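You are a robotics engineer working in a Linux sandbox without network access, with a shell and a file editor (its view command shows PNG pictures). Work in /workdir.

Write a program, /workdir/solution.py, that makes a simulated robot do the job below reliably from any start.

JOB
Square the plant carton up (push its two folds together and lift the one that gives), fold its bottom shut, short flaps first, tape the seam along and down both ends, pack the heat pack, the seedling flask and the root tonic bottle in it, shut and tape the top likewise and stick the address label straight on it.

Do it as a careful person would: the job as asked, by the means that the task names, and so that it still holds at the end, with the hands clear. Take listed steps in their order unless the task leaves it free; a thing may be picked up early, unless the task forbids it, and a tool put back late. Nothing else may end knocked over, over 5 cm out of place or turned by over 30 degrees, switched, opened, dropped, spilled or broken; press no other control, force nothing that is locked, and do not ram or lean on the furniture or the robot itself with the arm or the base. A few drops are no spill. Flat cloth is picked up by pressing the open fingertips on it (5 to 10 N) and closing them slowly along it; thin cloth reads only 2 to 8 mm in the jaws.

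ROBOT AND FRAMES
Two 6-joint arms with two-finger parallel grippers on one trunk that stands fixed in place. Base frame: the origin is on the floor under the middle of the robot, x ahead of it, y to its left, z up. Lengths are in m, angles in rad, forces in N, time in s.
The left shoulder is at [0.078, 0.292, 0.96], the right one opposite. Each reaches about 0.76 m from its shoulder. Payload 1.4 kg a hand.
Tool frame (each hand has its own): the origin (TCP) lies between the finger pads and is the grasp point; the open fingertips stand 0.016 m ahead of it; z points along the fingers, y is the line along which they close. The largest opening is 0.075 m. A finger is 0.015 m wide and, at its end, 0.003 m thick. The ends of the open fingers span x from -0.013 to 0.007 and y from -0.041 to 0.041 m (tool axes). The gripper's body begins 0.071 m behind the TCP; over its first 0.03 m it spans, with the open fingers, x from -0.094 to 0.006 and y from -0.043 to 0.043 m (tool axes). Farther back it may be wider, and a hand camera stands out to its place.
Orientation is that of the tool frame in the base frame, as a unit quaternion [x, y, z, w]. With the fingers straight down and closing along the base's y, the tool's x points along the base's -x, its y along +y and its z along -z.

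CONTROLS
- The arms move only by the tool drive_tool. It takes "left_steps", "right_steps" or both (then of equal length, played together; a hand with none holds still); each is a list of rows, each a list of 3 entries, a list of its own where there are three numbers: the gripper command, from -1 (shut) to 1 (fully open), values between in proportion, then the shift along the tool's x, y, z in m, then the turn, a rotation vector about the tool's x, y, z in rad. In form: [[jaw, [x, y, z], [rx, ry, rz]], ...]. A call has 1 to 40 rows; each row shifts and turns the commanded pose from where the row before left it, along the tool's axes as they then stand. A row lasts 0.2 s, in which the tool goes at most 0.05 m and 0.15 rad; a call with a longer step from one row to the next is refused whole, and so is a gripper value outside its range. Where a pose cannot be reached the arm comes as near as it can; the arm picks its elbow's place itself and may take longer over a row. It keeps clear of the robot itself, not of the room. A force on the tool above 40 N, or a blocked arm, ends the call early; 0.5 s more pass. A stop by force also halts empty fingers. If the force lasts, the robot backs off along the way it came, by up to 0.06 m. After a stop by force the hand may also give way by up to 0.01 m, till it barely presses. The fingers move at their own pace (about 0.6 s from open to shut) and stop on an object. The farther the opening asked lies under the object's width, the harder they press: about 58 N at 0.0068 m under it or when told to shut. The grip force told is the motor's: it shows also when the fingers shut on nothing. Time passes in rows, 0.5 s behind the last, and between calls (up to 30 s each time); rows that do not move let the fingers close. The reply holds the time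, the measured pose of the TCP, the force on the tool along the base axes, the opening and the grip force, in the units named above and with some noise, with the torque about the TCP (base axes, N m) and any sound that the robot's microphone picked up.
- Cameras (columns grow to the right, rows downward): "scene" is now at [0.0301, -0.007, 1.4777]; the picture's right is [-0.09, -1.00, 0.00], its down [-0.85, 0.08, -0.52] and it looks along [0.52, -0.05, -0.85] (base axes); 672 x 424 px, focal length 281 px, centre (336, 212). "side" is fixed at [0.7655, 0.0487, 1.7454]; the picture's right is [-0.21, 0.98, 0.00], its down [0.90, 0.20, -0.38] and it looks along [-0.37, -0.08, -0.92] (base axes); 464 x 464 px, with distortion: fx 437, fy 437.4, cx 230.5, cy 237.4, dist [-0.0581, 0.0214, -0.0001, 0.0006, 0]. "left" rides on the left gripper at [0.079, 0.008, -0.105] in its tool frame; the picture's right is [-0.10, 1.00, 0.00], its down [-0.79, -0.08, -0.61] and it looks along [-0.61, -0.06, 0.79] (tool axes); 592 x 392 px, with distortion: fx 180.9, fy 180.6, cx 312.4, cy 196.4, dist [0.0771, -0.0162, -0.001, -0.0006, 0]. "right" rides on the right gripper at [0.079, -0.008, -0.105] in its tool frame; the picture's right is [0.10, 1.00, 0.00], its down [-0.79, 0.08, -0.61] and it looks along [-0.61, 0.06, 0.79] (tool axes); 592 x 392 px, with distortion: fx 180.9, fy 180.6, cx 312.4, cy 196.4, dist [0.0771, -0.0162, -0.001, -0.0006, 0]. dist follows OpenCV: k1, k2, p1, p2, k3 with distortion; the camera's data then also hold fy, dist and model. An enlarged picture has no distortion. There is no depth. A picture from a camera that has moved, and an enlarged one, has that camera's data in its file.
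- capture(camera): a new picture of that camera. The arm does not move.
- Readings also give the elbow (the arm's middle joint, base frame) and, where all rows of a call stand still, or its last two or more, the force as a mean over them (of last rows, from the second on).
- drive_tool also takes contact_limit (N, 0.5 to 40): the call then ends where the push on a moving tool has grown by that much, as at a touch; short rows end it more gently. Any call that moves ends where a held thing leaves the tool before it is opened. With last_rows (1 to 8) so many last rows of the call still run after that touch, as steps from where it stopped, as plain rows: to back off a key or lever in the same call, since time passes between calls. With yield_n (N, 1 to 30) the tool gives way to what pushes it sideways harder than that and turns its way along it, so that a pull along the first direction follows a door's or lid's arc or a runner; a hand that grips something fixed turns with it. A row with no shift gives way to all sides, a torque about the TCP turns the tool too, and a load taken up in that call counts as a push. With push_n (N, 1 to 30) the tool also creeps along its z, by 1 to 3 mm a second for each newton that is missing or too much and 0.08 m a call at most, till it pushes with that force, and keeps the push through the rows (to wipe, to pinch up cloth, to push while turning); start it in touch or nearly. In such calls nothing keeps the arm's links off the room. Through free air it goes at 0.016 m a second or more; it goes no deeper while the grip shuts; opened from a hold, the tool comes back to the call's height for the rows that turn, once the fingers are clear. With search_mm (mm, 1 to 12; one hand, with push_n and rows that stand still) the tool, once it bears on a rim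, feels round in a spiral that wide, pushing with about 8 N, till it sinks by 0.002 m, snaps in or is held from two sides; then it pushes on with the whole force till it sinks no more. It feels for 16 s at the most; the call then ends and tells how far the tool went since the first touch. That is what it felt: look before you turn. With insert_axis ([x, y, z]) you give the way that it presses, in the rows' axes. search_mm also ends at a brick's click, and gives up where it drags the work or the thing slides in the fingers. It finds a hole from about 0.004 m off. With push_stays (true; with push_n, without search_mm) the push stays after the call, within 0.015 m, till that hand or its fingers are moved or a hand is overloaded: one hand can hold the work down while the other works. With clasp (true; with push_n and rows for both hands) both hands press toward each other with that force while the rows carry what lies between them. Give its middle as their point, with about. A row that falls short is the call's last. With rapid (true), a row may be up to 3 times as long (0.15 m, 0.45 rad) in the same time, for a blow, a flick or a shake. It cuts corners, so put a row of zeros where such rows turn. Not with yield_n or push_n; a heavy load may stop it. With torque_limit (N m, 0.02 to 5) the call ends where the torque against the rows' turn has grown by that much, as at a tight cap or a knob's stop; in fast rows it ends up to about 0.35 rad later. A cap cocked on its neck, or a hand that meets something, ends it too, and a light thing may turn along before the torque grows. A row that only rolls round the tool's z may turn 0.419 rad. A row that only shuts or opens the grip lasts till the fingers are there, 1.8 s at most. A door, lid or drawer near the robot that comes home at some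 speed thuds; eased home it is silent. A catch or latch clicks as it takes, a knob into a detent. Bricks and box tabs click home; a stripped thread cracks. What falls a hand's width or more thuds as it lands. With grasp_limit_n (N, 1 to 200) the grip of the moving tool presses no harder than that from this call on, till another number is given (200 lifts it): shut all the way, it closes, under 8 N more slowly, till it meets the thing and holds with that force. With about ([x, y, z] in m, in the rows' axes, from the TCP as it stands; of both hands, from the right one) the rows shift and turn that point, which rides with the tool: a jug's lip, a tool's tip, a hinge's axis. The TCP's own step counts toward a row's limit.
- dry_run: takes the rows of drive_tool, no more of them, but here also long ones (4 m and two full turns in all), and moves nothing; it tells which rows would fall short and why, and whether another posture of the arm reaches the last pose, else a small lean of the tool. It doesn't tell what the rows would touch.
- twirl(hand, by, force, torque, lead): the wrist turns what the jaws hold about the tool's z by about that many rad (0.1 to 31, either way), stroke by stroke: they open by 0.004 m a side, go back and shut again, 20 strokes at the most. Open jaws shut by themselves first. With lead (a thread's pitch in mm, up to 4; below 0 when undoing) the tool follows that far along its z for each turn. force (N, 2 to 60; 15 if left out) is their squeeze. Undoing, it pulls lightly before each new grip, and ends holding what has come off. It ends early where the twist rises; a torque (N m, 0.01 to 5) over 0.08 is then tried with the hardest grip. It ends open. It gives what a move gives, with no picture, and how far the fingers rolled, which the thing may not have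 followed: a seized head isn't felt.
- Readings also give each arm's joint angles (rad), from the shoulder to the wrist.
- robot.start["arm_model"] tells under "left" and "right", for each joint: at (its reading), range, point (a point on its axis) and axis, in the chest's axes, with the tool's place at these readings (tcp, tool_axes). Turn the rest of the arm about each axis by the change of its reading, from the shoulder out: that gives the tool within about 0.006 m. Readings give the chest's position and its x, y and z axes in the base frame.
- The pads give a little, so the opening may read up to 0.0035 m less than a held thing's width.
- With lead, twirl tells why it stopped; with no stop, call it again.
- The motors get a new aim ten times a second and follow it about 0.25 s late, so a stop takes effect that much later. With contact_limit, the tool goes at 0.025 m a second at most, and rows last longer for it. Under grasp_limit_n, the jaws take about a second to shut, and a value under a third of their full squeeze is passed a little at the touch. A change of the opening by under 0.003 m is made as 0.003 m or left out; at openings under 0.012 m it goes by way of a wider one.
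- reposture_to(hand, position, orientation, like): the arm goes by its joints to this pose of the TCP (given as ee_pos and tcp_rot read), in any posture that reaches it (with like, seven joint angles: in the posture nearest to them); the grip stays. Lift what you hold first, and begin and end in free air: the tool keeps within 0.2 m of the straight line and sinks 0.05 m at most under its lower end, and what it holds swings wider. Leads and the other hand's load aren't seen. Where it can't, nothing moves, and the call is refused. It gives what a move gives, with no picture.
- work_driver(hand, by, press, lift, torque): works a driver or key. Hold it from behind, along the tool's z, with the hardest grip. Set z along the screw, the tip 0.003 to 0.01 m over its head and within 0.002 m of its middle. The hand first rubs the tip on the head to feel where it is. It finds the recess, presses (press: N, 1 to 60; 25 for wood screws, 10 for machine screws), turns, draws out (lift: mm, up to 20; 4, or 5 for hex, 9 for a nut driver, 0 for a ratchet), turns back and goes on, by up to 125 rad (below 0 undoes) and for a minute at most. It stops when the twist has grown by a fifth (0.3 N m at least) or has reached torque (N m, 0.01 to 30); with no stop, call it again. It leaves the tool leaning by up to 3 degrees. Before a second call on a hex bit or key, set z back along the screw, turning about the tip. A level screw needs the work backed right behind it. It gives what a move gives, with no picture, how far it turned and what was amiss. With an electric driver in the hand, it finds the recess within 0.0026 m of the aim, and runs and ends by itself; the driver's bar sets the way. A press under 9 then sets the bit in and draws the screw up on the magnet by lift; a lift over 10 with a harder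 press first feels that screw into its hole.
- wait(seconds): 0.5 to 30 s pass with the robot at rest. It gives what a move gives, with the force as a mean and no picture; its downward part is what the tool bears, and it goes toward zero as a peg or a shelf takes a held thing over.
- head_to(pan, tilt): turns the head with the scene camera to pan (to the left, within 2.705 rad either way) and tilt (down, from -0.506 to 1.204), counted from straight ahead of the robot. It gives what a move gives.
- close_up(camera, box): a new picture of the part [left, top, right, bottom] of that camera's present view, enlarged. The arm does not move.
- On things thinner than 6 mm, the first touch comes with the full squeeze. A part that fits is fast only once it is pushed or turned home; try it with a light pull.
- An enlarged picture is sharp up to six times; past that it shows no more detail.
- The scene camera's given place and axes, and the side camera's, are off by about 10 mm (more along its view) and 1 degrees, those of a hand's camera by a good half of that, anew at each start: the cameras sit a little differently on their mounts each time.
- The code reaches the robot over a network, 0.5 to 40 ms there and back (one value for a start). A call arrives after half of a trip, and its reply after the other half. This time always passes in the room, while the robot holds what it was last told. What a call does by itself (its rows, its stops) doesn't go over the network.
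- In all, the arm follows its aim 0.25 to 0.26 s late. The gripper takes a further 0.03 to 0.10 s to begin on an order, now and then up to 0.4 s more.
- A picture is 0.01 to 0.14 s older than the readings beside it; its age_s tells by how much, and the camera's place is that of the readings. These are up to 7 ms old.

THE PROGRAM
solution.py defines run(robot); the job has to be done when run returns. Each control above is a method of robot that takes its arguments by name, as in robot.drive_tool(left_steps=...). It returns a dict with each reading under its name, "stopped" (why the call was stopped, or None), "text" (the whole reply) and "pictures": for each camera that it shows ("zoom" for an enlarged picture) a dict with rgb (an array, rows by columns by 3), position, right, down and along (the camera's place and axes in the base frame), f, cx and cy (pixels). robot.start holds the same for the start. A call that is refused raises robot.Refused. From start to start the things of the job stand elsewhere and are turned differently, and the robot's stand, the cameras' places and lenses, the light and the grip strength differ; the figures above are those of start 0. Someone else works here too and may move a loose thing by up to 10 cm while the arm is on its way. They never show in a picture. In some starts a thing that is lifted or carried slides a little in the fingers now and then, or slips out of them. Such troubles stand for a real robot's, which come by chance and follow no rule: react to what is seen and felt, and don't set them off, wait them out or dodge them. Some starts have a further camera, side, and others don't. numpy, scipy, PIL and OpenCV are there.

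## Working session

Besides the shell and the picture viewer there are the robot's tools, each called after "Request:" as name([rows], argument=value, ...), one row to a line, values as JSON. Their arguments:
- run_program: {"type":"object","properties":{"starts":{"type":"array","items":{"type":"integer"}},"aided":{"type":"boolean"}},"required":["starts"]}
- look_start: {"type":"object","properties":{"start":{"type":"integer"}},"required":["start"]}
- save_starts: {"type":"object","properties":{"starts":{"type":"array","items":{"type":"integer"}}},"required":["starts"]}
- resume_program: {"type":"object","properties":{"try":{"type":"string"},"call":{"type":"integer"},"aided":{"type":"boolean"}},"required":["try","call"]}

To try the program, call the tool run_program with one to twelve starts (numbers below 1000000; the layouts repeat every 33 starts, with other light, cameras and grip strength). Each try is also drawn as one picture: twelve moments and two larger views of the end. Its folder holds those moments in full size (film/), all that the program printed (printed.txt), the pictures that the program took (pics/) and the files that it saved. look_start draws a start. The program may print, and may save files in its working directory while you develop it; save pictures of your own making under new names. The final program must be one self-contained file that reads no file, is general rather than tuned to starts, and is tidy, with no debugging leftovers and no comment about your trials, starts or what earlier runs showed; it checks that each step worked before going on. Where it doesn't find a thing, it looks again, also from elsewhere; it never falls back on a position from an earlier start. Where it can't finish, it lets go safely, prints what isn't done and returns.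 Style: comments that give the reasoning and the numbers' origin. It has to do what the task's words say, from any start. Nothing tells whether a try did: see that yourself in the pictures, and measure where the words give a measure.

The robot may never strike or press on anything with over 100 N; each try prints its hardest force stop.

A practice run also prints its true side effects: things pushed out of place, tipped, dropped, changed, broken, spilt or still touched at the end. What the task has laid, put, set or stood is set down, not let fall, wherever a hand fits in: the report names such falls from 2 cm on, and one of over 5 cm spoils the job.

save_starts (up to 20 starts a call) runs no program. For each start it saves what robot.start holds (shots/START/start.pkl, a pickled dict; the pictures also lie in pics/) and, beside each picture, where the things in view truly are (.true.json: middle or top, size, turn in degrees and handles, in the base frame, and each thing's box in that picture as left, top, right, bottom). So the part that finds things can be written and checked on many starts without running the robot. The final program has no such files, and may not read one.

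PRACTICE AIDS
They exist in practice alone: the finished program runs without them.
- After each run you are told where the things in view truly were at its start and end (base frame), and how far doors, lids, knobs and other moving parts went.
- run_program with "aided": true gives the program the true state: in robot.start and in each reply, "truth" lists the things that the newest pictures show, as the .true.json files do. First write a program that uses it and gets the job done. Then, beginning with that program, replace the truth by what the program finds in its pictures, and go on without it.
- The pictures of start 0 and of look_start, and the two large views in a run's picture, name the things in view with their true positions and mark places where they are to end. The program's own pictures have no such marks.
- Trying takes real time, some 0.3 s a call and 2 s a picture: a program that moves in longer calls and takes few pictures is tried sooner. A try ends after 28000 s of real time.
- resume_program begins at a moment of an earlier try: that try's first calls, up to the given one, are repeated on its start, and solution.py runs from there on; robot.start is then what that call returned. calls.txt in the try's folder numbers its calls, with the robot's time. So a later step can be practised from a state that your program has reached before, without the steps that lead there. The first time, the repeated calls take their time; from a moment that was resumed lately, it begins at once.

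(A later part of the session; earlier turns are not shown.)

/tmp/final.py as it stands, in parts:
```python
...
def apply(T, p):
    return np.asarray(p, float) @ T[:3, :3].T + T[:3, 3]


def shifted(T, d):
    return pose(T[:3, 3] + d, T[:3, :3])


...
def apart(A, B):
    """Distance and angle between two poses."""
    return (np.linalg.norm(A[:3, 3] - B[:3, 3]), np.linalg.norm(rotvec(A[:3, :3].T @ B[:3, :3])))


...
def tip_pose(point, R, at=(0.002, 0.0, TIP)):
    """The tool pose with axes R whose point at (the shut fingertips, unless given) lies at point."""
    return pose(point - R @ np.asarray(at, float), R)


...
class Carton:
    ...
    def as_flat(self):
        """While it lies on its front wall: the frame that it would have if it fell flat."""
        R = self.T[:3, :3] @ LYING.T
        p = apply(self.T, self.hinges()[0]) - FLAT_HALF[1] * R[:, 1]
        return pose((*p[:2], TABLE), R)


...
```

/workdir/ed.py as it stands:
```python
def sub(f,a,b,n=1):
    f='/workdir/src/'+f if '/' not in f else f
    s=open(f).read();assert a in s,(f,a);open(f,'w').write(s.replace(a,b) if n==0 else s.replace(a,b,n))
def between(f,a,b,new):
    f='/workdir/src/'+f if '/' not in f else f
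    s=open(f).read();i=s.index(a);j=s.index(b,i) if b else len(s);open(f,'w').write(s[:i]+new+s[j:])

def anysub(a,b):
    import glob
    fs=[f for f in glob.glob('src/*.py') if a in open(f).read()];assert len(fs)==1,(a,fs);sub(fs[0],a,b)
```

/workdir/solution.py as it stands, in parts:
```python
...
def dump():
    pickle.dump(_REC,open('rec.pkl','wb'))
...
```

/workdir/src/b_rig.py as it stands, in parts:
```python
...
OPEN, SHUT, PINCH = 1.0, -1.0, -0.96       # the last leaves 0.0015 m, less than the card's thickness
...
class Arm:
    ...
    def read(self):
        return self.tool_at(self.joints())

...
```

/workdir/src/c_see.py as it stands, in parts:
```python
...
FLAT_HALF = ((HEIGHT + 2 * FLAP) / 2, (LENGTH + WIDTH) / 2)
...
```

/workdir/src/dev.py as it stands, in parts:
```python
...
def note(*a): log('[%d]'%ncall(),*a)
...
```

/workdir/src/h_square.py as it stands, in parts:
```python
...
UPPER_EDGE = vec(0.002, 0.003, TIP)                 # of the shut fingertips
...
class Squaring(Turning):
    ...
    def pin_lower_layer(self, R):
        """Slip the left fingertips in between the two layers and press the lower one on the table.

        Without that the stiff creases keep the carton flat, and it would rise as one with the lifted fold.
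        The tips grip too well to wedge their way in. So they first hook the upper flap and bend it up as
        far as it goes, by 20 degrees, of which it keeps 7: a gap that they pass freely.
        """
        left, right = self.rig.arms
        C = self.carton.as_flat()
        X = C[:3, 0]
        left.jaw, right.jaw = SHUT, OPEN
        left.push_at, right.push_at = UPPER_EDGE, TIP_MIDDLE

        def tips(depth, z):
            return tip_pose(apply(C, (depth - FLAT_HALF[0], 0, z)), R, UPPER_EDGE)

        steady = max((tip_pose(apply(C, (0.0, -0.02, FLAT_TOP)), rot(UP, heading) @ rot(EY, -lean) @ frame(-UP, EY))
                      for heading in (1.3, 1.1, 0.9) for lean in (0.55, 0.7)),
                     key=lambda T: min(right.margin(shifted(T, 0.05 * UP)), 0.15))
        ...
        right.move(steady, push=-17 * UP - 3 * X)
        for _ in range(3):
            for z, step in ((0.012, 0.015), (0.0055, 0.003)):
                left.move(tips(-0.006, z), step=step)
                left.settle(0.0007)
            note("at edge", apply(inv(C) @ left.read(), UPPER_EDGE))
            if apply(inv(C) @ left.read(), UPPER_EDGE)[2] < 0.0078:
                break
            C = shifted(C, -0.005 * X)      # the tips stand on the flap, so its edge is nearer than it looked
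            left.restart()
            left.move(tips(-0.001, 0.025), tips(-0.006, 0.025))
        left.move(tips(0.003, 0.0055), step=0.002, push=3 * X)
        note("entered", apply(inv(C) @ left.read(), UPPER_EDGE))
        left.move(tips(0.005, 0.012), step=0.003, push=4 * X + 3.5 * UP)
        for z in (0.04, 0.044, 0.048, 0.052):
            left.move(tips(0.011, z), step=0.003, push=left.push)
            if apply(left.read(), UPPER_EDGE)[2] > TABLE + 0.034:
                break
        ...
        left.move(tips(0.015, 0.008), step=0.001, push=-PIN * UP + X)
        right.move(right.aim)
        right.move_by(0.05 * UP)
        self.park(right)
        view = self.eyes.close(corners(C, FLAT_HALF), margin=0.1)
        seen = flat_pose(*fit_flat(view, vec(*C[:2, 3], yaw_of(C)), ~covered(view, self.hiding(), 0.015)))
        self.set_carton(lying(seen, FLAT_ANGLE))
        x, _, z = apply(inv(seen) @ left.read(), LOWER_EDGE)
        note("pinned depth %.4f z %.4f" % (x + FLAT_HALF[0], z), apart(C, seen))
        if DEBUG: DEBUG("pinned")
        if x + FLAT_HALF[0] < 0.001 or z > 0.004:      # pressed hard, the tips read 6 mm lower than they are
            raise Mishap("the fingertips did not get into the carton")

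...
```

View /workdir/runs/153_start282/film.png

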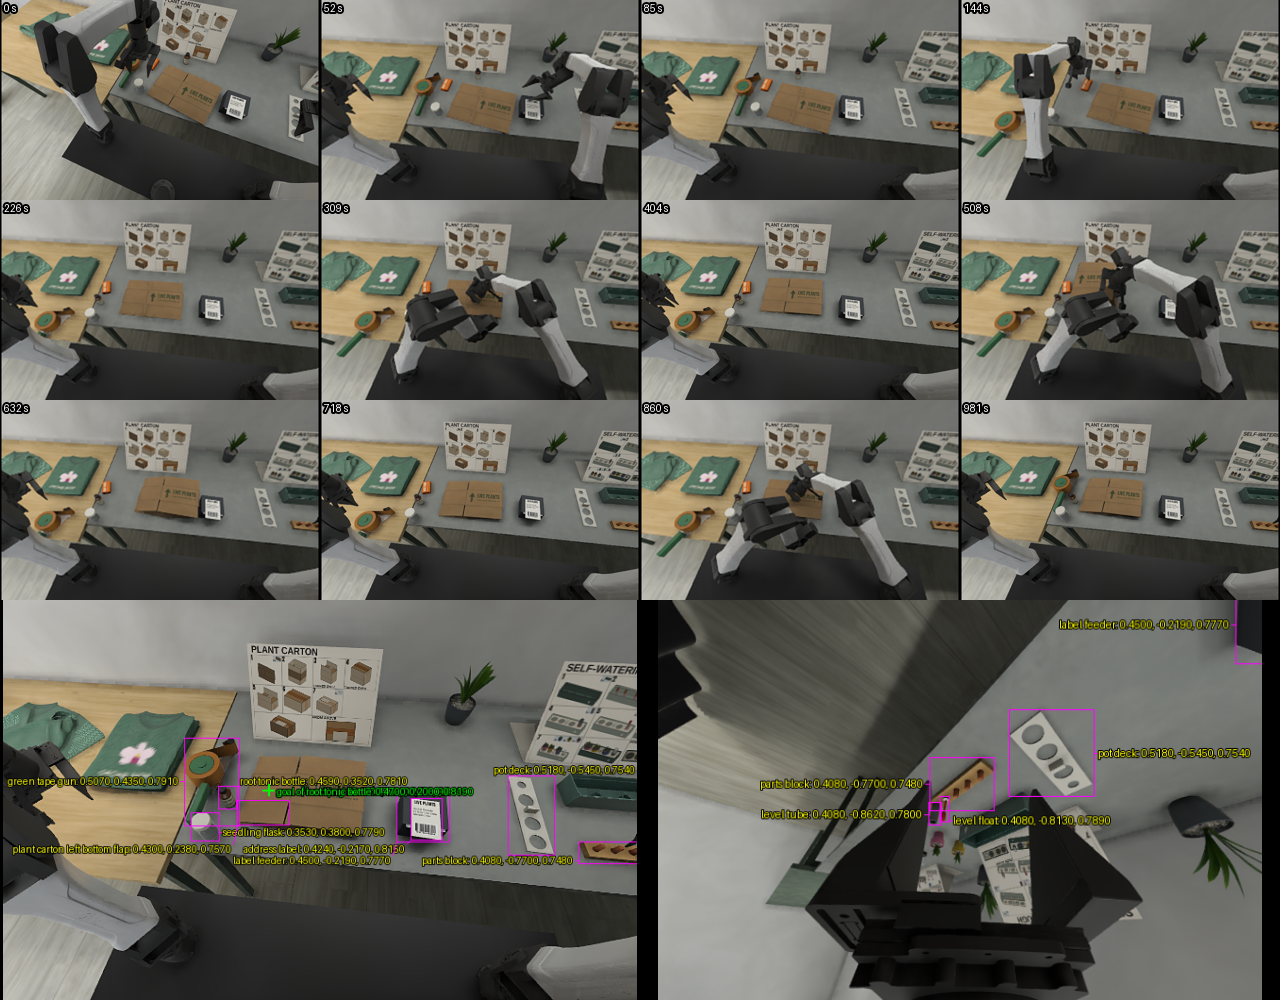

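```bash
cd /workdir && cd runs/153_start282/pics && ../../../mont 4 270 $PWD/403_zoom.png $PWD/419_zoom.png $PWD/422_zoom.png $PWD/432_zoom.png $PWD/448_zoom.png $PWD/449_zoom.png $PWD/451_zoom.png $PWD/462_zoom.png; cd ..; sed -n '365,440p' calls.txt | awk '{printf "%s:%d%s ", $1,$2,substr($4,1,2)}'; cat ../../mont
```

```text
365:489dr 366:490dr 367:491dr 368:491dr 369:493dr 370:494dr 371:501dr 372:508wa 373:510dr 374:512dr 375:513dr 376:514dr 377:519dr 378:526dr 379:526cl 380:535dr 381:535cl 382:536dr 383:537dr 384:538dr 385:539dr 386:539dr 387:540dr 388:543dr 389:544dr 390:549dr 391:549cl 392:555dr 393:562dr 394:564dr 395:565dr 396:566dr 397:573dr 398:579wa 399:582dr 400:584dr 401:585dr 402:586dr 403:591dr 404:599dr 405:599cl 406:599cl 407:615dr 408:615cl 409:617dr 410:617dr 411:618dr 412:619dr 413:619dr 414:620dr 415:625dr 416:626dr 417:632dr 418:632cl 419:632cl 420:636cl 421:636cl 422:637cl 423:637cl 424:638cl 425:638ca 426:638cl 427:643dr 428:648dr 429:648cl 430:649dr 431:650dr 432:651dr 433:652dr 434:652dr 435:653dr 436:654dr 437:655dr 438:660dr 439:664dr 440:664cl #!/usr/bin/env python3
import sys,cv2,os,numpy as np
cv2.imwrite("/tmp/a.png",np.zeros((8,8,3),np.uint8))
n,W=int(sys.argv[1]),int(sys.argv[2]);ims=[]
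for f in sys.argv[3:]:
    im=cv2.imread(f);im=cv2.resize(im,(W,im.shape[0]*W//im.shape[1]),interpolation=cv2.INTER_AREA)
    if not os.path.basename(f).startswith('s_'): cv2.putText(im,os.path.basename(f)[:-4],(3,14),0,0.5,(0,255,255),1)
    ims.append(im)
rows=[]
for i in range(0,len(ims),n):
    r=ims[i:i+n];H=max(a.shape[0] for a in r);row=np.zeros((H,W*min(n,len(ims)),3),np.uint8)
    for k,a in enumerate(r): row[:a.shape[0],k*W:(k+1)*W]=a
    rows.append(row)
cv2.imwrite('/tmp/a.png',np.vstack(rows))
```

View /tmp/a.png

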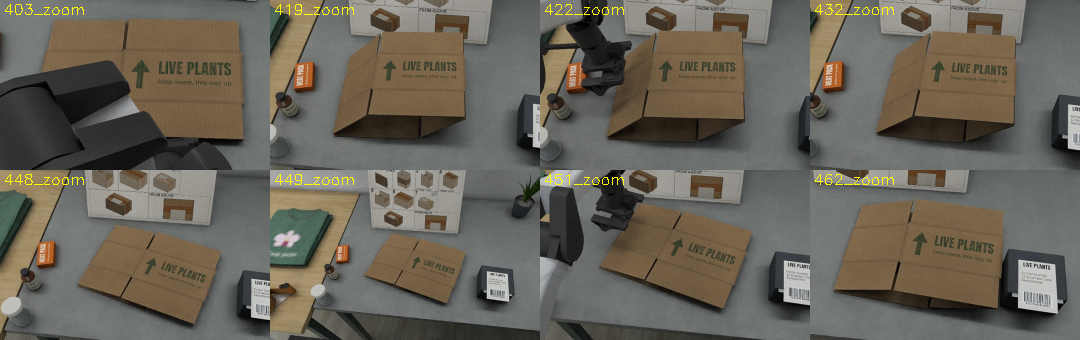

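```bash
cd /workdir && cat > /tmp/e.py <<'EOF'
exec(open('ed.py').read())
sub('h_square.py','''        C = self.carton.as_flat()
        X = C[:3, 0]
        left.jaw, right.jaw = SHUT, OPEN''','''        C, nearer = self.carton.as_flat(), 0.0      # than it looks, the edge is to the left hand's readings
        X = C[:3, 0]
        left.jaw, right.jaw = SHUT, OPEN''')
sub('h_square.py','''            return tip_pose(apply(C, (depth - FLAT_HALF[0], 0, z)), R, UPPER_EDGE)''','''            return tip_pose(apply(C, (depth - nearer - FLAT_HALF[0], 0, z)), R, UPPER_EDGE)''')
sub('h_square.py','''            C = shifted(C, -0.005 * X)      # the tips stand on the flap, so its edge is nearer than it looked
''','''            nearer += 0.005         # the tips stand on the flap
''')
sub('h_square.py','''        note("pinned depth %.4f z %.4f" % (x + FLAT_HALF[0], z), apart(C, seen))''','''        note("pinned depth %.4f z %.4f" % (x + nearer + FLAT_HALF[0], z), apart(C, seen))''')
sub('h_square.py','''        if x + FLAT_HALF[0] < 0.001 or z > 0.004:  ''','''        if x + nearer + FLAT_HALF[0] < 0.001 or z > 0.004:  ''')
EOF
python3 /tmp/e.py; grep -n "def crease_far_flap" src/j_fold.py; awk '/def crease_far_flap/,/def crease_near_flap/' src/j_fold.py; grep -n "held thing" -B6 -A8 src/b_rig.py; ls runs/153_start276/pics | grep png | tail -52 | tr '\n' ' ' | sed 's/.png//g; s/_zoom/z/g; s/_scene/S/g; s/_left/L/g; s/_right/R/g'
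```

```text
87:    def crease_far_flap(self):
    def crease_far_flap(self):
        here, flap = self.carton.T[:2, 3], max(LONG_FLAPS, key=lambda flap: flap_frame(self.carton, flap, self.carton.upper_end())[0, 3])
        self.crease_long_flap(flap, [(here + d, rad(a)) for d in (vec(0, 0), vec(-0.02, 0)) for a in (90, 100, 80)])

    def crease_near_flap(self):
109-
110-    def is_false_alarm(self, stop, poses, row):
111-        """Empty fingers that lose touch with something pass for having lost it, and an arm that sags as planned for blocked."""
112-        if "blocked" in stop:
113-            return (self.sag > SAG and "outside" not in stop and row == len(poses.get(self, ())) - 1
114-                    and apart(self.motor_pose(), poses[self][row])[0] < self.sag + 0.05)
115:        return "held thing" in stop and self.load is None and self.jaw != PINCH
116-
117-    def command(self, T, push):
118-        """Take T as the next aim; returns the motor pose to ask for."""
119-        q = self.solve(T)[0]
120-        change = q - self.solve(self.aim)[0]
121-        self.aim, self.push = T, push
122-        self.lead = np.clip(self.lead + 10 * change, -LAG, LAG)
123-        self.trim = self.trim * math.exp(-np.linalg.norm(change) / 0.5)     # a trim holds near its posture only
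313z 317z 332z 333z 334z 335z 336z 344z 354z 355z 356z 357z 358z 361z 377z 378z 379z 380z 381z 384z 400z 401z 402z 403z 404z 407z 423z 424z 425z 426z 427z 430z 448z 449z 450z 451z 452z 455z 471z 472z 473z 474z 475z 478z 494z 495z 496z 497z 498z 500z 518L 520L 
```

View /workdir/runs/153_start276/film.png

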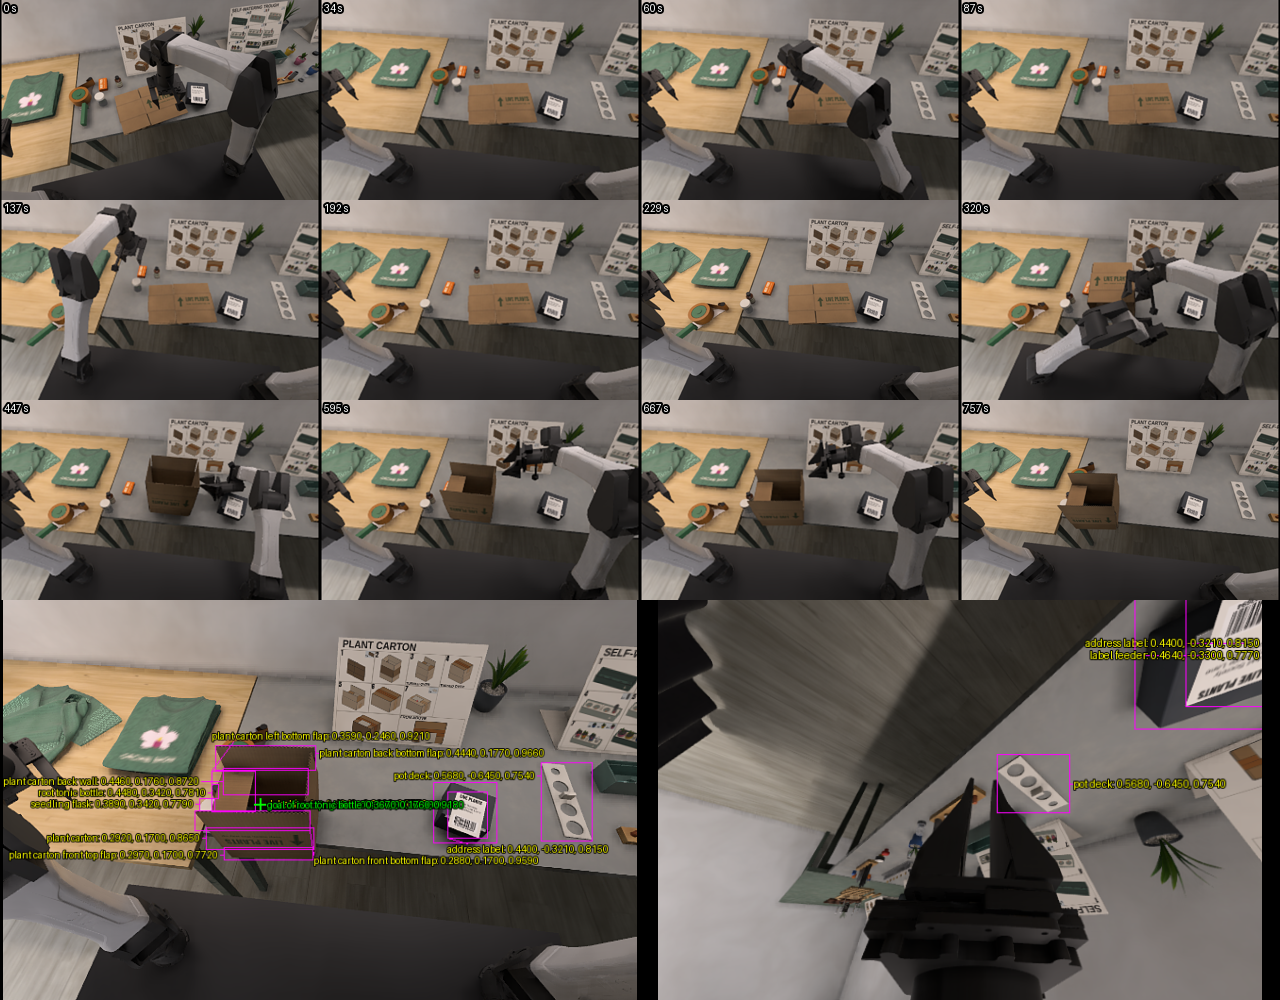

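```bash
cd /workdir && sed -n 1,86p src/j_fold.py; sed -n 91,175p src/j_fold.py; P=$PWD/runs/153_start276/pics; ./mont 4 270 $P/313_zoom.png $P/317_zoom.png $P/336_zoom.png $P/344_zoom.png $P/358_zoom.png $P/361_zoom.png $P/381_zoom.png $P/404_zoom.png
```

```text
# ---------------------------------------------------------- folding the flaps


def creasing_pose(hand, carton, lean, inward, up):
    """Fingers down astride a short wall, their middle this far inward and up from its rim; the hand leans back by lean."""
    s = SIDE[hand]
    return level_frame(carton) @ tip_pose(vec(-0.015, s * (END - BOARD / 2 - inward), HEIGHT / 2 - BOARD + up),
                                          rot(EY, -lean) @ rot(EX, -s * rad(8)) @ frame(-UP, EY))


class Folding(Squaring):
    """The flaps are worked so that the forces cancel, for the light carton slides or tips under a newton."""

    def right_carton(self, xy, heading):
        """From standing on an end wall: tip it over by the uppermost flap and let it down on its bottom.

        The flap bends along, which spares the wrist a third of the turn.
        """
        self.bring_carton(TIPPING_SPOT, math.pi / 2, 0.05, rad(25))
        carton, flap = self.carton, uppermost_flap(self.carton)
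        axis, states = level_frame(carton, 1)[:3, 1], []
        for s in np.linspace(0, 1, 17):
            R = rot(UP, s * s * wrap(heading + math.pi / 2 - heading_of(carton, 1))) @ rot(axis, s * math.pi / 2)
            states.append(Carton(R @ carton.T[:3, :3], carton.T[:2, 3] + s * (np.asarray(xy) - carton.T[:2, 3]), carton.angle, carton.flaps))
            states[-1].flaps[TOP][flap] = rad(24) * s
        _, arm, way = self.plan_pinch(flap, TOP, states, 0.02)
        upright = with_flaps(states[-1], [flap], rad(5))
        self.pinch_flap(arm, way[0], flap, TOP)
        self.set_carton(carton, upright, with_flaps(upright, [flap], rad(30)))      # if the flap slips out, it stays bent
        self.rig.play({arm: way[1:9]})
        if DEBUG: DEBUG("half")
        self.rig.play({arm: through(arm.aim, way[9:], 0.015)})
        if DEBUG: DEBUG("down")
        if not arm.is_squeezing():
            raise Mishap("the flap has slipped from the jaws")
        self.leave_flap(arm, upright, flap)

    def open_short_flaps(self):
        """A short flap that leans in is in the way of packing. Bent back by as much, it comes to rest about upright."""
        for flap in SHORT_FLAPS:
            if (now := self.carton.flaps[TOP][flap]) > rad(15):
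                states = [with_flaps(self.carton, [flap], angle) for angle in np.linspace(now, rad(-16), 9)]
                _, arm, way = self.plan_pinch(flap, TOP, states, 0.02)
                self.pinch_flap(arm, way[0], flap, TOP)
                arm.move(*way[1:], push=-3 * UP)
                self.rig.call("wait", seconds=SET_TIME)
                arm.move(*way[-2:4:-1])
                self.leave_flap(arm, states[5], flap)
                self.look_round()

    def crease_long_flap(self, flap, places, goal=None):
        """Pinch the flap and roll it about its crease, pressing down so that the carton does not roll along.

        That is done at the first of these places that leaves the wrist room; then the carton is slid on to its goal.
        """
        best, now = (-1.0,), self.carton.flaps[self.carton.upper_end()][flap]
        angles = [*np.linspace(now, rad(73), 13)[1:], *np.radians((65, 57, 49, 42))]        # it springs back by two fifths
        for place in places:
            states = [self.carton] + slid(self.carton, *place, 8)
            states += [with_flaps(states[-1], [flap], angle) for angle in angles]
            states += slid(states[-1], *(goal or place), 8)
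            best = max(best, (*self.plan_pinch(flap, self.carton.upper_end(), states, 0.015), states), key=lambda b: b[0])
            note("crease", place, best[0])
            if best[0] > 0.013:
                break
        _, arm, way, states = best
        self.pinch_flap(arm, way[0], flap, self.carton.upper_end())
        arm.move(*way[1:9], step=0.012, turn=0.06)
        arm.move(arm.aim, push=-3 * UP)
        self.rig.play({arm: way[9:21]}, {arm: arm.push})
        note("rolled", apart(arm.read(), arm.aim))
        if apart(arm.read(), arm.aim)[0] > 0.018:
            back = 9 + np.argmin(np.abs(np.array(angles[:12]) - rad(25)))
            arm.move(*way[19:back - 1:-1])
            self.leave_flap(arm, states[back], flap, 0.03)
            raise Mishap("the hand was held up as it folded the flap")
        self.rig.call("wait", seconds=SET_TIME)
        if DEBUG: DEBUG("bent")
        arm.move(*way[21:25])
        arm.move(*way[25:], step=0.012, turn=0.06)
        arm.settle(0.002, 2)
        if DEBUG: DEBUG("back")
        self.leave_flap(arm, states[-1], flap, 0.02)

    def crease_near_flap(self):
        flap = min(LONG_FLAPS, key=lambda flap: self.carton.flaps[self.carton.upper_end()][flap])
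        self.crease_long_flap(flap, [(self.spot(vec(x, 0.01)), rad(a)) for x in (0.46, 0.48, 0.50) for a in (60, 52, 68)],
                              (self.taping_spot(), TAPING_HEADING))

    def bring_carton(self, xy, heading, distance, angle):
        """Slide it, unless it stands within this distance and angle of the place."""
        xy = self.spot(xy)
        for _ in range(3):
            turn = wrap(2 * (heading_of(self.carton, level_axis(self.carton)) - heading)) / 2
            if np.linalg.norm(self.carton.T[:2, 3] - xy) < distance and abs(turn) < angle:
                return
            self.slide_carton(xy, heading)
            self.look_round()

    def fold_short_flaps(self):
        """Fold both short flaps in, and pinch each against its wall so that it stays down."""
        self.bring_carton(FOLDING_SPOT, math.pi / 2, 0.025, rad(10))
        arms, wide, narrow = self.rig.arms, 0.05, 0.018
        way = ((-0.045, 0.04), (wide / 2 - 0.006, 0.04), (wide / 2 - 0.006, -0.035), (narrow / 2 - 0.006, -0.035))
        leans = {arm: next((lean for lean in np.radians((17, 22, 27)) if
                            min(arm.margin(creasing_pose(arm.hand, self.carton, lean, *p)) for p in way) > 0.08), rad(32)) for arm in arms}

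        def go(step, gap, force=0.0, pace=0.01):
            for arm in arms:
                arm.jaw = jaw_for(gap)
            self.rig.move_both(*(creasing_pose(arm.hand, self.carton, leans[arm], *way[step]) for arm in arms), step=pace,
                               pushes=[-force * UP] * 2)

        for arm in arms:
            arm.jaw, arm.push_at = jaw_for(wide), TIP_MIDDLE
            self.travel(arm, creasing_pose(arm.hand, self.carton, leans[arm], *way[0]))
            arm.settle(0.002)
        self.check_carton()
        go(1, wide)
        go(2, wide, 2)
        go(3, narrow, 1, 0.006)
        self.rig.call("wait", seconds=SET_TIME)
        if DEBUG: DEBUG("pinched")
        go(2, wide)
        go(1, wide, pace=0.02)
        self.set_carton(with_flaps(self.carton, SHORT_FLAPS, math.pi / 2))
```

View /tmp/a.png

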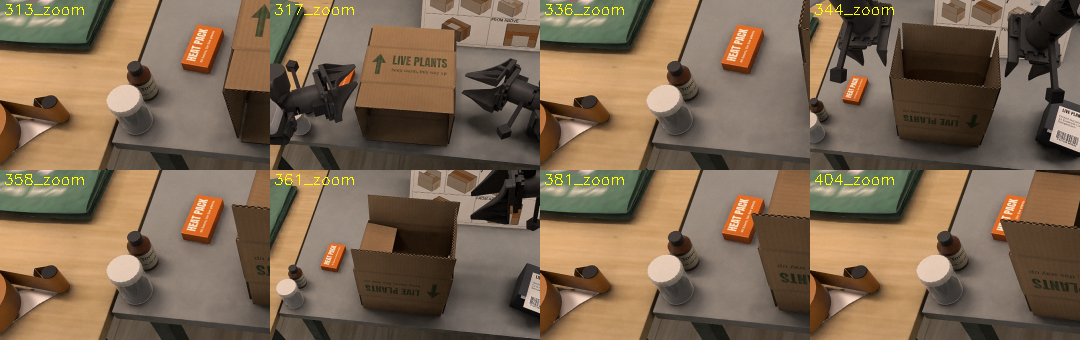

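```bash
cd /workdir && cat src/g_job.py; sed -n '/^def fit_carton/,$p' src/f_carton.py
```

```text
# ---------------------------------------------------------- moving about safely

class Room:
    """What stands where, and ways for the arms that keep off it."""

    def __init__(self, rig):
        self.rig = rig
        self.things, self.places = {}, {}       # the shapes to keep off, and the loose things' own frames
        self.held = {hand: np.zeros((0, 4)) for hand in HANDS}      # balls in the tool frame for what a hand carries

    def other(self, arm):
        return self.rig.right if arm is self.rig.left else self.rig.left

    def balls(self, arm, T=None, opening=None):
        T = arm.aim if T is None else T
        opening = max(arm.opening(), (arm.jaw + 1) / 2 * MAX_OPENING) if opening is None else opening
        return np.vstack([placed_balls(T, self.held[arm.hand]), body_balls(arm.hand, T, opening)])

    def beside(self, arm):
        """The other arm, both where it is and where it is told to be: the robot's own check goes by the latter."""
        other = self.other(arm)
        return np.vstack([self.balls(other), body_balls(other.hand, other.told, other.opening())])

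    def hiding(self):
        return np.vstack([self.balls(arm, arm.read()) for arm in self.rig.arms])

    def gaps(self, arm, T, skip=(), opening=None, beside=None):
        """The room (m) that the arm has at T: to its joints' ends, the robot's body, the other arm and each thing."""
        balls = self.balls(arm, T, opening)
        gaps = [arm.margin(T) / 8, own_gap(balls) - 0.015]
        if "arm" not in skip:
            gaps.append(balls_gap(balls, self.beside(arm) if beside is None else beside))
        if "table" not in skip:
            gaps.append((balls[:, 2] - balls[:, 3]).min() - TABLE)
        return vec(*gaps, *(t.gap(balls) for name, t in self.things.items() if name not in skip))

    def gap(self, *args):
        return self.gaps(*args).min()

    def travel(self, arm, T, skip=()):
        """Swing to T, by way of other poses if the direct way comes nearer to anything than its two ends do."""
        if arm.margin(T) < -0.02:
            raise Mishap("the %s arm cannot reach where it has to go" % arm.hand)
        start, beside, rng = arm.aim, self.beside(arm), np.random.default_rng(0)
        ends = np.minimum(self.gaps(arm, start, skip), self.gaps(arm, T, skip))
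        need = np.minimum(ends - 0.003, np.r_[0.01, 0.015, 0.07 if arm.weight else 0.05, [0.03] * (len(ends) - 3)])
        lifts = [vec(*d) for d in ((0, 0, 0.06), (0, 0, 0.12), (-0.04, 0, 0.2), (-0.04, 0.08 * SIDE[arm.hand], 0.06))]
        routes = [[]] + [[shifted(P, d)] for d in lifts for P in (T, start)]
        routes += [[shifted(start, a), shifted(T, b)] for a in lifts for b in lifts]
        routes += [[shifted(start, d), PARK[arm.hand], shifted(T, d)] for d in lifts]
        a, b = arm.solve(start)[0], arm.solve(T)[0]
        routes += [[arm.tool_at(q + rng.normal(0, 0.35, 6) - vec(0, 0.2, 0, 0, 0, 0)) for q in middles]
                   for middles in [[(a + b) / 2]] * 40 + [[a, b]] * 80]
        best, way = -1.0, None
        for ways in routes:
            if any(arm.margin(P) < 0.05 for P in ways):
                continue
            path, spare = sum((arm.arc(B, A) for A, B in zip([start] + ways, ways + [T])), []), 0.0
            for P in path:
                spare = min(spare, (self.gaps(arm, P, skip, None, beside) - need).min())
                if spare <= best:
                    break
            if spare > best:
                best, way = spare, path
            if best == 0:
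                break
        if best < -0.015:
            raise Mishap("the %s arm finds no free way" % arm.hand)
        self.rig.play({arm: way})

    def park(self, *arms):
        for arm in arms or self.rig.arms:
            if apart(arm.aim, PARK[arm.hand])[0] > 0.02:
                self.travel(arm, PARK[arm.hand])
            arm.confirm_told()

    def carton_room(self, states):
        """The least room between the carton, in these states, and the other things."""
        points = np.vstack([t.shell() for name, t in self.things.items() if name != "carton"] + [vec(9, 0, 0, 0)])
        return min(carton.hull().gap(points) for carton in states)

    def room_on(self, arm, way, cartons, opening, floor, pinched=None):
        """The least room along a way on which the fingertips, and nothing else, touch the carton.

        Near the tips the room is counted in proportion, as an angle. Gives up once it is under floor.
        """
        room = min(arm.margin(T) for T in way) / 8
        depth = (TIP - hand_balls(opening)[:, 2]) / 0.07
        for T, carton in zip(way, cartons):
            if room < floor:
                break
            balls = self.balls(arm, T, opening)[len(self.held[arm.hand]):]
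            gaps = carton.gaps(balls)
            if pinched is not None:
                gaps[:FINGER_BALLS] = carton.gaps(balls[:FINGER_BALLS], pinched)
            gaps[:len(depth)] = np.where(depth > 0.2, gaps[:len(depth)] / np.clip(depth, 0.2, 1), 1)
            room = min(room, gaps.min(), self.gap(arm, T, ("arm", "carton"), opening))
        return room

    def best_ways(self, options, cartons, openings, enough=0.02, pinched=None):
        """Of each arm's ways (a pose for each of these states of the carton) the one, or the pair, with most room.

        The options come in the order of preference. Returns the index for each arm, and the room.
        """
        ranked = []
        for arm, ways in options.items():
            rooms, opening = [], openings[arm]
            for way in ways:
                rooms.append(min(enough, self.room_on(arm, way, cartons, opening, max(rooms, default=-1) - 0.012, pinched)))
                if rooms.count(enough) == 12:
                    break
            ranked.append([(i, rooms[i], [self.balls(arm, T, opening) for T in ways[i]])
                           for i in sorted(range(len(rooms)), key=lambda i: -rooms[i])[:12]])
        if len(ranked) == 1:
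            return ranked[0][0][:2]
        best = (None, None, -1.0)
        for i, room_i, balls_i in ranked[0]:
            for k, room_k, balls_k in ranked[1]:
                if min(room_i, room_k) > best[2]:
                    room = min(room_i, room_k, min(map(balls_gap, balls_i, balls_k)) - 0.015)
                    best = max(best, (i, k, room), key=lambda b: b[2])
        return best
def fit_carton(view, hidden, guess, shear=False, far=False):
    """The carton whose outline covers most card, the share of that outline that shows card, and its score."""
    evidence = card_evidence(view, hidden)

    def made(x):
        return guess.changed(x[:2], x[2], np.clip(x[3], -guess.angle, rad(100) - guess.angle))       # the walls spring back from more

    def scorer(shrink):
        small = cv2.resize(evidence, None, fx=1 / shrink, fy=1 / shrink, interpolation=cv2.INTER_AREA)
        return lambda x: float(small[:int(view.size[1]) // shrink, :int(view.size[0]) // shrink]
                               [outline(view, made(x).plates(), shrink) > 0].sum())

    along = guess.T[:2, 0]
    steps = [(0.01, 0, 0, 0), (0, 0.01, 0, 0), (0, 0, 0.08, 0)]
    if shear:       # either long wall may be the one that is best seen
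        steps += [(0, 0, 0, 0.1), (*(0.0075 * along), 0, 0.1), (*(-0.0075 * along), 0, 0.1)]
    starts = [np.zeros(4)]
    if far:
        starts = [vec(a, b, rad(turn), 0) for a in (0, -0.08, 0.08) for b in (0, -0.08, 0.08) for turn in (0, -55, 55)]
    coarse = scorer(1 if far else 2)
    x = max((climb(coarse, x, steps, 2) for x in starts), key=lambda r: r[1])[0]
    x, score = climb(scorer(1), x, np.array(steps) / 4, 3)
    seen = evidence[(outline(view, made(x).plates()) > 0) & (evidence != 0)]
    return made(x), (np.mean(seen > 0) if len(seen) > 300 else 0.0), score
```

```bash
cd /workdir && grep -n "def see_carton" src/*.py; awk '/def doubt_flaps/,/def spot/' src/h_hold.py | head -120; grep -n "^def \|^class \|    def " src/f_carton.py src/h_hold.py | cut -d: -f1,3 | sed 's/src\///; s/(.*//' | tr '\n' ' '
```

```text
src/h_hold.py:79:    def see_carton(self, shear=False):
f_carton.py:class Carton f_carton.py:    def __init__ f_carton.py:    def hinges f_carton.py:    def plates f_carton.py:    def gaps f_carton.py:    def upper_end f_carton.py:    def moved f_carton.py:    def changed f_carton.py:    def hull f_carton.py:    def as_flat f_carton.py:def lying f_carton.py:def covered f_carton.py:def card_evidence f_carton.py:def outline f_carton.py:def tape_share f_carton.py:def climb f_carton.py:def fit_carton f_carton.py:    def made f_carton.py:    def scorer h_hold.py:def level_frame h_hold.py:def heading_of h_hold.py:def with_flaps h_hold.py:def level_axis h_hold.py:def uppermost_flap h_hold.py:def slid h_hold.py:def flap_frame h_hold.py:def flap_grips h_hold.py:def off_flap h_hold.py:class Handling h_hold.py:    def set_carton h_hold.py:    def see_carton h_hold.py:    def look_round h_hold.py:    def check_carton h_hold.py:    def plan_pinch h_hold.py:    def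 pinch_flap h_hold.py:    def leave_flap h_hold.py:    def spot h_hold.py:    def taping_spot h_hold.py:    def slide_carton h_hold.py:    def plan_push h_hold.py:    def push_tube h_hold.py:    def with_room 
```

```bash
cd /workdir && sed -n '1,/^def fit_carton/p' src/f_carton.py | head -150; sed -n '70,150p' src/h_hold.py; grep -n "def doubt_flaps" -A32 src/*.py | cut -d- -f3-
```

```text
# ---------------------------------------------------------------- the carton

END, SIDE_WALL, RIM = LENGTH / 2 + BOARD, WIDTH / 2 + BOARD, HEIGHT / 2 + BOARD / 2     # outer half sizes when shut
TOP, BOTTOM = 1, -1
FRONT, RIGHT, BACK, LEFT = range(4)
LYING = np.column_stack([EY, UP, EX])       # the carton's axes as it lies at first, its bottom toward the robot


class Carton:
    """Four walls hinged into a loop, with a flap at each end of each.

    T is its middle: x along the long walls, y from the front wall to the back wall, z toward the top flaps.
    angle is 0 when flat and a right angle when square; flaps[end] holds how far each flap is folded in.
    """

    def __init__(self, R, xy, angle=math.pi / 2, flaps=None):
        self.angle = angle
        self.flaps = {TOP: np.zeros(4), BOTTOM: np.zeros(4)} if flaps is None else {e: f.copy() for e, f in flaps.items()}
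        self.T = pose((*xy[:2], 0.0), R)
        self.T[2, 3] = TABLE - self.plates()[..., 2].min()

    def hinges(self):
        """The four creases between the walls, from the left fold round by the front wall."""
        rise = WIDTH / 2 * vec(-math.cos(self.angle), math.sin(self.angle), 0)
        return np.array([s * LENGTH / 2 * EX + r * rise for s, r in ((1, -1), (-1, -1), (-1, 1), (1, 1))])

    def plates(self):
        """The eight corners of each wall and flap."""
        hinges, out = self.hinges(), []
        for i in range(4):
            a, b = hinges[i], hinges[(i + 1) % 4]
            along = unit(b - a)
            normal = vec(-along[1], along[0], 0)
            short = BOARD * (i % 2)                     # the short flaps hinge one board lower, and are longer
            ends = np.array([a, b]) + BOARD / 2 * normal
            out.append((ends, -(HEIGHT / 2 - short) * UP, (HEIGHT - 2 * short) * UP, normal))
            for end in (TOP, BOTTOM):
                c, s = math.cos(self.flaps[end][i]), math.sin(self.flaps[end][i])
                out.append((ends + 0.003 * np.array([along, -along]), end * (HEIGHT / 2 - short) * UP,
                            (FLAP + short) * (end * c * UP - s * normal), c * normal + end * s * UP))
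        ends, start, reach, normal = (np.array(a) for a in zip(*out))
        corner = (ends[:, :, None, None] + start[:, None, None, None] + vec(0, 1)[:, None, None] * reach[:, None, None, None]
                  + vec(-1, 1)[:, None] * BOARD / 2 * normal[:, None, None, None])
        return apply(self.T, corner.reshape(12, 8, 3))

    def gaps(self, balls, but=None):
        """Each ball's distance from the nearest wall or flap, leaving out the flap but (its wall and end)."""
        plates = self.plates()
        if but is not None:
            plates = np.delete(plates, 3 * but[0] + (1 if but[1] == TOP else 2), 0)
        axes = np.stack([plates[:, i] - plates[:, 0] for i in (4, 2, 1)], 1)
        size = np.linalg.norm(axes, axis=2)
        p = np.einsum("pij,pbj->pbi", axes / size[..., None], balls[:, :3] - plates.mean(1)[:, None])
        return np.linalg.norm(np.maximum(np.abs(p) - size[:, None] / 2, 0), axis=2).min(0) - balls[:, 3]

    def upper_end(self):
        """The end whose flaps are free to be worked: the top, unless it stands bottom up."""
        return TOP if self.T[2, 2] > -0.5 else BOTTOM

    def moved(self, T):
        """The same carton with its middle at T, on the table or not."""
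        other = copy.copy(self)
        other.T = T
        return other

    def changed(self, shift=(0, 0), turn=0.0, angle=0.0):
        return Carton(rot(UP, turn) @ self.T[:3, :3], self.T[:2, 3] + shift, self.angle + angle, self.flaps)

    def hull(self):
        p = apply(inv(self.T), self.plates().reshape(-1, 3))
        return Thing(self.T @ pose((p.max(0) + p.min(0)) / 2), (p.max(0) - p.min(0)) / 2)

    def as_flat(self):
        """While it lies on its front wall: the frame that it would have if it fell flat."""
        R = self.T[:3, :3] @ LYING.T
        p = apply(self.T, self.hinges()[0]) - FLAT_HALF[1] * R[:, 1]
        return pose((*p[:2], TABLE), R)


def lying(C, angle):
    """The carton opened by angle from its flat place C."""
    return Carton(C[:3, :3] @ LYING, apply(C, (0, WIDTH / 2 * (1 - math.cos(angle)), 0)), angle)


def covered(view, balls, margin):
    """The pixels that these balls may hide."""
    mask = np.zeros(view.rgb.shape[:2], np.uint8)
    depth = apply(inv(view.T), balls[:, :3])[:, 2]
    for uv, d, r in zip(view.project(balls[:, :3]), depth, balls[:, 3]):
        if d > 0.02 and np.abs(uv).max() < 5000:
            cv2.circle(mask, (int(uv[0]), int(uv[1])), int(view.f[0] * (r + margin) / d), 1, -1)
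    return mask > 0


def card_evidence(view, arms):
    """1 where the picture shows card, lit or shaded, -1 where not, and 0 where an arm may hide it or it is too dark to tell."""
    h, s, v = hsv_of(view.rgb)
    card = np.clip((s - 0.33) / 0.1, -1, 1)
    card = np.minimum(card, np.clip((16 - np.abs(h - 31)) / 4, -1, 1))
    card[v < 0.07] = 0
    card[(s > 0.76) & (v > 0.4)] = -1       # the heat pack's orange
    card[covered(view, arms, 0.03) & (card < 0)] = 0
    return card


def outline(view, plates, shrink=1):
    mask = np.zeros((int(view.size[1]) // shrink, int(view.size[0]) // shrink), np.uint8)
    for uv in view.project(plates):
        points = np.round(((uv + 0.5) / shrink - 0.5) * 16).astype(np.int32)
        cv2.fillConvexPoly(mask, cv2.convexHull(points), 1, cv2.LINE_8, 4)
    return mask


def tape_share(view, carton):
    """How much of the bottom's seam shows tape, which is of a deeper colour than the card on both sides of it."""
    points = np.array([[(x, y, -RIM) for x in np.linspace(-0.08, 0.08, 17)] for y in (0, -0.045, 0.045)])
    seam, *sides = view.sample(hsv_of(view.rgb)[1], apply(carton.T, points))
    return np.mean(seam > np.max(sides, 0) + 0.04)


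def climb(score, x, steps, rounds):
    """Pattern search: try each step both ways, then halve the steps."""
    x, steps = np.array(x, float), np.array(steps, float)
    best = score(x)
    for _ in range(rounds):
        for _ in range(12):
            before = best
            for step in steps:
                for sign in (1, -1):
                    value = score(x + sign * step)
                    if value > best:
                        x, best = x + sign * step, value
                        break
            if best == before:
                break
        steps = steps / 2
    return x, best


def fit_carton(view, hidden, guess, shear=False, far=False):
    """The carton's state is kept as a model, which is fitted to a picture after every move."""

    alarm_at = np.eye(4)

    def set_carton(self, carton, *or_else):
        """The state that the carton should be in, and those that it is in if the last move failed."""
        self.carton, self.or_else = carton, or_else
        self.things["carton"] = carton.hull()

    def see_carton(self, shear=False):
        """Find the carton near where it should be, or failing that farther off. Returns how far off it was."""
        guesses = (self.carton, *self.or_else)
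        for far in (False, True):
            view = self.eyes.close(np.vstack([c.plates().reshape(-1, 3) for c in guesses]), margin=0.45 if far else 0.2)
            hidden = self.hiding()
            if self.carton.T[2, 2] > 0.9:       # what is packed in it or stuck on it is no card
                hidden = np.vstack([hidden, vec(*(self.carton.T[:3, 3] + RIM * UP), 0.04)])
            fits = [fit_carton(view, hidden, guess, shear, far) for guess in guesses]
            if self.taped:      # on end it has much the same outline as bottom up
                fits = [(c, fill, score * (0.8 + 0.4 * tape_share(view, c) if c.T[2, 2] < -0.9 else 1)) for c, fill, score in fits]
            carton, fill, _ = max(fits, key=lambda fit: fit[2])
            off = np.abs(carton.plates() - self.carton.plates()).max()
            note("carton", far, carton.T[:3, 3], math.degrees(carton.angle), [int(f[2]) for f in fits], "fill %.3f off %.4f" % (fill, off))
            if fill > 0.8 if far else fill > 0.88 and off < 0.04:       # a true fit is filled by 0.9 and more
                self.set_carton(carton)
                return off
        raise Mishap("the carton is not to be seen")

    def look_round(self, shear=False):
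        self.park()
        self.see_carton(shear)
        self.survey()

    def check_carton(self):
        """With the hands over the carton, a look is only good enough to tell whether it has been moved.

        If the free look after such an alarm finds it in the same place, the hands misled, and they would again.
        """
        before = self.carton
        if apart(before.T, self.alarm_at)[0] > 0.008:
            try:
                moved = self.see_carton() > 0.022
            except Mishap:
                moved = True
            if moved:
                self.alarm_at = before.T
                raise Mishap("the carton has been moved")
            self.set_carton(before)

    def plan_pinch(self, flap, end, states, depth):
        """The room, the arm and its poses for holding this flap through these states of the carton."""
        frames = [flap_frame(c, flap, end) for c in states]
        ways, best = [[F @ grip for F in frames] for grip in flap_grips(depth, flap)], (-1.0,)
        free = self.carton_room(states[2::2]) + 0.005
        for arm in self.rig.arms:
            i, room = self.best_ways({arm: [[way[0] @ STAND_OFF, *way[::4], off_flap(way[-1], frames[-1])] for way in ways]},
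                                     [states[0], *states[::4], states[-1]], {arm: BOARD}, pinched=(flap, end))
            note("pinch", flap, arm.hand, i, room)
            best = max(best, (min(room, free), arm, ways[i]), key=lambda b: b[0])
        return best

    def pinch_flap(self, arm, T, flap, end):
        """The flap may be bent a little, so the jaws come as wide open as there is room for."""
        opening = next((width for width in (0.07, 0.055) if
                        self.room_on(arm, [T @ STAND_OFF, T], [self.carton] * 2, width, 0.01, (flap, end)) > 0.01), 0.04)
        arm.jaw, arm.push_at = jaw_for(opening), np.zeros(3)
        way, out = [T, T @ STAND_OFF], flap_frame(self.carton, flap, end)[:3, 2]
        while self.things["carton"].gap(self.balls(arm, way[-1], opening)[:FINGER_BALLS]) < 0.018 and len(way) < 7:
            way.append(lean_in(arm, shifted(way[-1] @ pose((0, 0, -0.005)), 0.01 * out)))
        self.park(self.other(arm))
        self.travel(arm, way.pop())
        self.check_carton()
        arm.settle(0.003, 2)
        arm.move(*way[::-1], step=0.015)
        note("at flap", arm.read()[:3, 3] - T[:3, 3])
        arm.settle(0.002)
        arm.grip(PINCH, 10)
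        note("pinch", opening, arm.opening(), self.rig.reply[arm.hand + "_gripper_force"])
        if not arm.is_squeezing():
            raise Mishap("the jaws missed the flap")

src/k_tape.py:308:    def doubt_flaps(self):
        """Flaps that have been pressed shut spring up again, unless a little tape has taken on them."""
        end = self.carton.upper_end()
        if end not in self.taped and self.carton.flaps[end][FRONT] >= SPRUNG:
            self.set_carton(*(with_flaps(self.carton, LONG_FLAPS, angle) for angle in (SPRUNG, math.pi / 2)))

    def tape_seam(self):
        self.seam = seam_frame(self.carton)
        try:
            self.hold_aside()
            edge = self.tape_first_end()
            self.tape_top(edge)
            self.tape_last_end(edge + 2 * END)
        except Mishap:
            self.break_off()
            raise
        self.lift_hold()
        self.park(self.rig.right)
```

```bash
cd /workdir && sed -n '300,330p' runs/153_start276/calls.txt | awk '{printf "%s:%d%s ", $1,$2,substr($4,1,2)}'; cat > peek.py <<'EOF'
import numpy as np, cv2, json
def run(robot):
    s=robot.start
    out={k:np.round(s[k],4).tolist() for k in s if k.endswith(('ee_pos','opening','force','angles'))}
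    out['stopped']=s.get('stopped')
    ims=[]
    for c in ('scene','left','right'):
        r=robot.capture(camera=c)
        if c=='scene':
            out['truth']=[{k:t[k] for k in t if k in('name','centre','yaw','tilt','angle','turned_to','state')} if 'flap' not in t['name'] else t for t in r['truth'] if any(n in t['name'] for n in('carton','flask','bottle','heat','gun'))]
            r=robot.close_up(camera='scene',box=[170,70,470,300]);c='zoom'
        im=r['pictures'][c]['rgb'];ims.append(cv2.resize(im,(im.shape[1]*330//im.shape[0],330))[:,:,::-1])
    cv2.imwrite('peek.png',np.hstack(ims));json.dump(out,open('peek.json','w'))
EOF
cp peek.py solution.py
```

```text
300:458dr 301:458dr 302:459dr 303:463dr 304:464dr 305:464dr 306:464cl 307:467dr 308:469dr 309:470dr 310:476wa 311:478dr 312:479dr 313:484dr 314:488dr 315:488cl 316:488cl 317:489cl 318:489cl 319:490cl 320:496dr 321:496cl 322:497dr 323:498dr 324:503dr 325:505dr 326:506dr 327:508dr 328:508dr 329:509dr 330:511dr 
```

Request:
resume_program(try="153_start276", call=310, aided=true)

```text
start 276: the program ran to its end; ended at 477 s after 4 calls; force stops 0; side effects: mo carton left is still touched; mo carton left bottom is still touched; mo carton right bottom is still touched; picture: runs/155_start276/film.png
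truly, at the start (base frame, m): plant carton middle [0.47, 0.02, 0.742], turned -82.0 degrees; heat pack middle [0.687, 0.204, 0.751], turned 0.0 degrees; plant carton inside top [0.421, 0.013, 0.818], turned -82.0 degrees; seedling flask middle [0.551, 0.207, 0.779], turned 179.0 degrees; root tonic bottle middle [0.665, 0.104, 0.781], turned -103.0 degrees; address label middle [0.44, -0.321, 0.815], turned -109.0 degrees; plant carton back bottom flap middle [0.398, -0.142, 0.751], turned to 0.0 degrees (shut 90.0, open 0.0); plant carton front bottom flap middle [0.377, 0.007, 0.742], turned to 0.0 degrees (shut 90.0, open 0.0); plant carton left bottom flap middle [0.376, 0.042, 0.748], turned to 0.0 degrees (shut 90.0, open 0.0); plant carton back wall middle [0.491, -0.129, 0.751], turned to 178.0 degrees (shut 90.0, open 0.0); plant carton left wall middle [0.466, 0.054, 0.748], turned to 2.0 degrees (shut 90.0, open 0.0); label feeder middle [0.464, -0.33, 0.777], turned -109.0 degrees; plant carton back top flap middle [0.584, -0.116, 0.751], turned to 0.0 degrees (shut 90.0, open 0.0); plant carton front top flap middle [0.563, 0.032, 0.742], turned to 0.0 degrees (shut 90.0, open 0.0); plant carton left top flap middle [0.555, 0.067, 0.748], turned to 0.0 degrees (shut 90.0, open 0.0); green tape gun middle [0.573, 0.32, 0.769], turned 0.0 degrees
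truly, at the end (base frame, m): plant carton middle [0.408, 0.021, 0.871], turned -90.0 degrees; heat pack middle [0.545, 0.262, 0.751], turned -6.0 degrees; plant carton inside top [0.485, 0.022, 0.921], turned -90.0 degrees; seedling flask middle [0.389, 0.342, 0.779], turned -164.0 degrees; root tonic bottle middle [0.448, 0.342, 0.781], turned -76.0 degrees; address label middle [0.44, -0.321, 0.815], turned -109.0 degrees; plant carton left bottom flap middle [0.484, 0.111, 0.889], turned to 152.3 degrees (shut 90.0, open 0.0); plant carton left wall middle [0.485, 0.128, 0.871], turned to 85.8 degrees (shut 90.0, open 0.0); plant carton right wall middle [0.486, -0.095, 0.871], turned to 85.8 degrees (shut 90.0, open 0.0); plant carton right bottom flap middle [0.486, -0.086, 0.96], turned to 14.1 degrees (shut 90.0, open 0.0); plant carton right top flap middle [0.486, -0.095, 0.782], turned to -0.0 degrees (shut 90.0, open 0.0); plant carton left top flap middle [0.485, 0.128, 0.782], turned to 0.0 degrees (shut 90.0, open 0.0); plant carton front bottom flap middle [0.408, 0.021, 0.965], turned to -0.2 degrees (shut 90.0, open 0.0); plant carton back wall middle [0.562, 0.012, 0.871], turned to 94.2 degrees (shut 90.0, open 0.0); plant carton back bottom flap middle [0.566, 0.012, 0.965], turned to -6.9 degrees (shut 90.0, open 0.0); plant carton front top flap middle [0.408, 0.021, 0.778], turned to -0.3 degrees (shut 90.0, open 0.0)
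truly, parts that move: plant carton back bottom flap turns from 90 (shut) to 0 (open) degrees: 0 at the start, -19.5 to 0.5 on the way, -6.9 at the end; plant carton front bottom flap turns from 90 (shut) to 0 (open) degrees: 0 at the start, -0.2 to 0 on the way, -0.2 at the end; plant carton left bottom flap turns from 90 (shut) to 0 (open) degrees: 0 at the start, 0 to 152.3 on the way, 152.3 at the end; plant carton back wall turns from 90 (shut) to 0 (open) degrees: 178 at the start, 45 to 178 on the way, 94.2 at the end; plant carton left wall turns from 90 (shut) to 0 (open) degrees: 2 at the start, 2 to 135 on the way, 85.8 at the end; plant carton back top flap turns from 90 (shut) to 0 (open) degrees: 0 at the start, 0 to 2.2 on the way, 0.9 at the end; plant carton front top flap turns from 90 (shut) to 0 (open) degrees: 0 at the start, -1.6 to 0.4 on the way, -0.3 at the end; plant carton left top flap turns from 90 (shut) to 0 (open) degrees: 0 at the start, 0 to 0 on the way, 0 at the end
```

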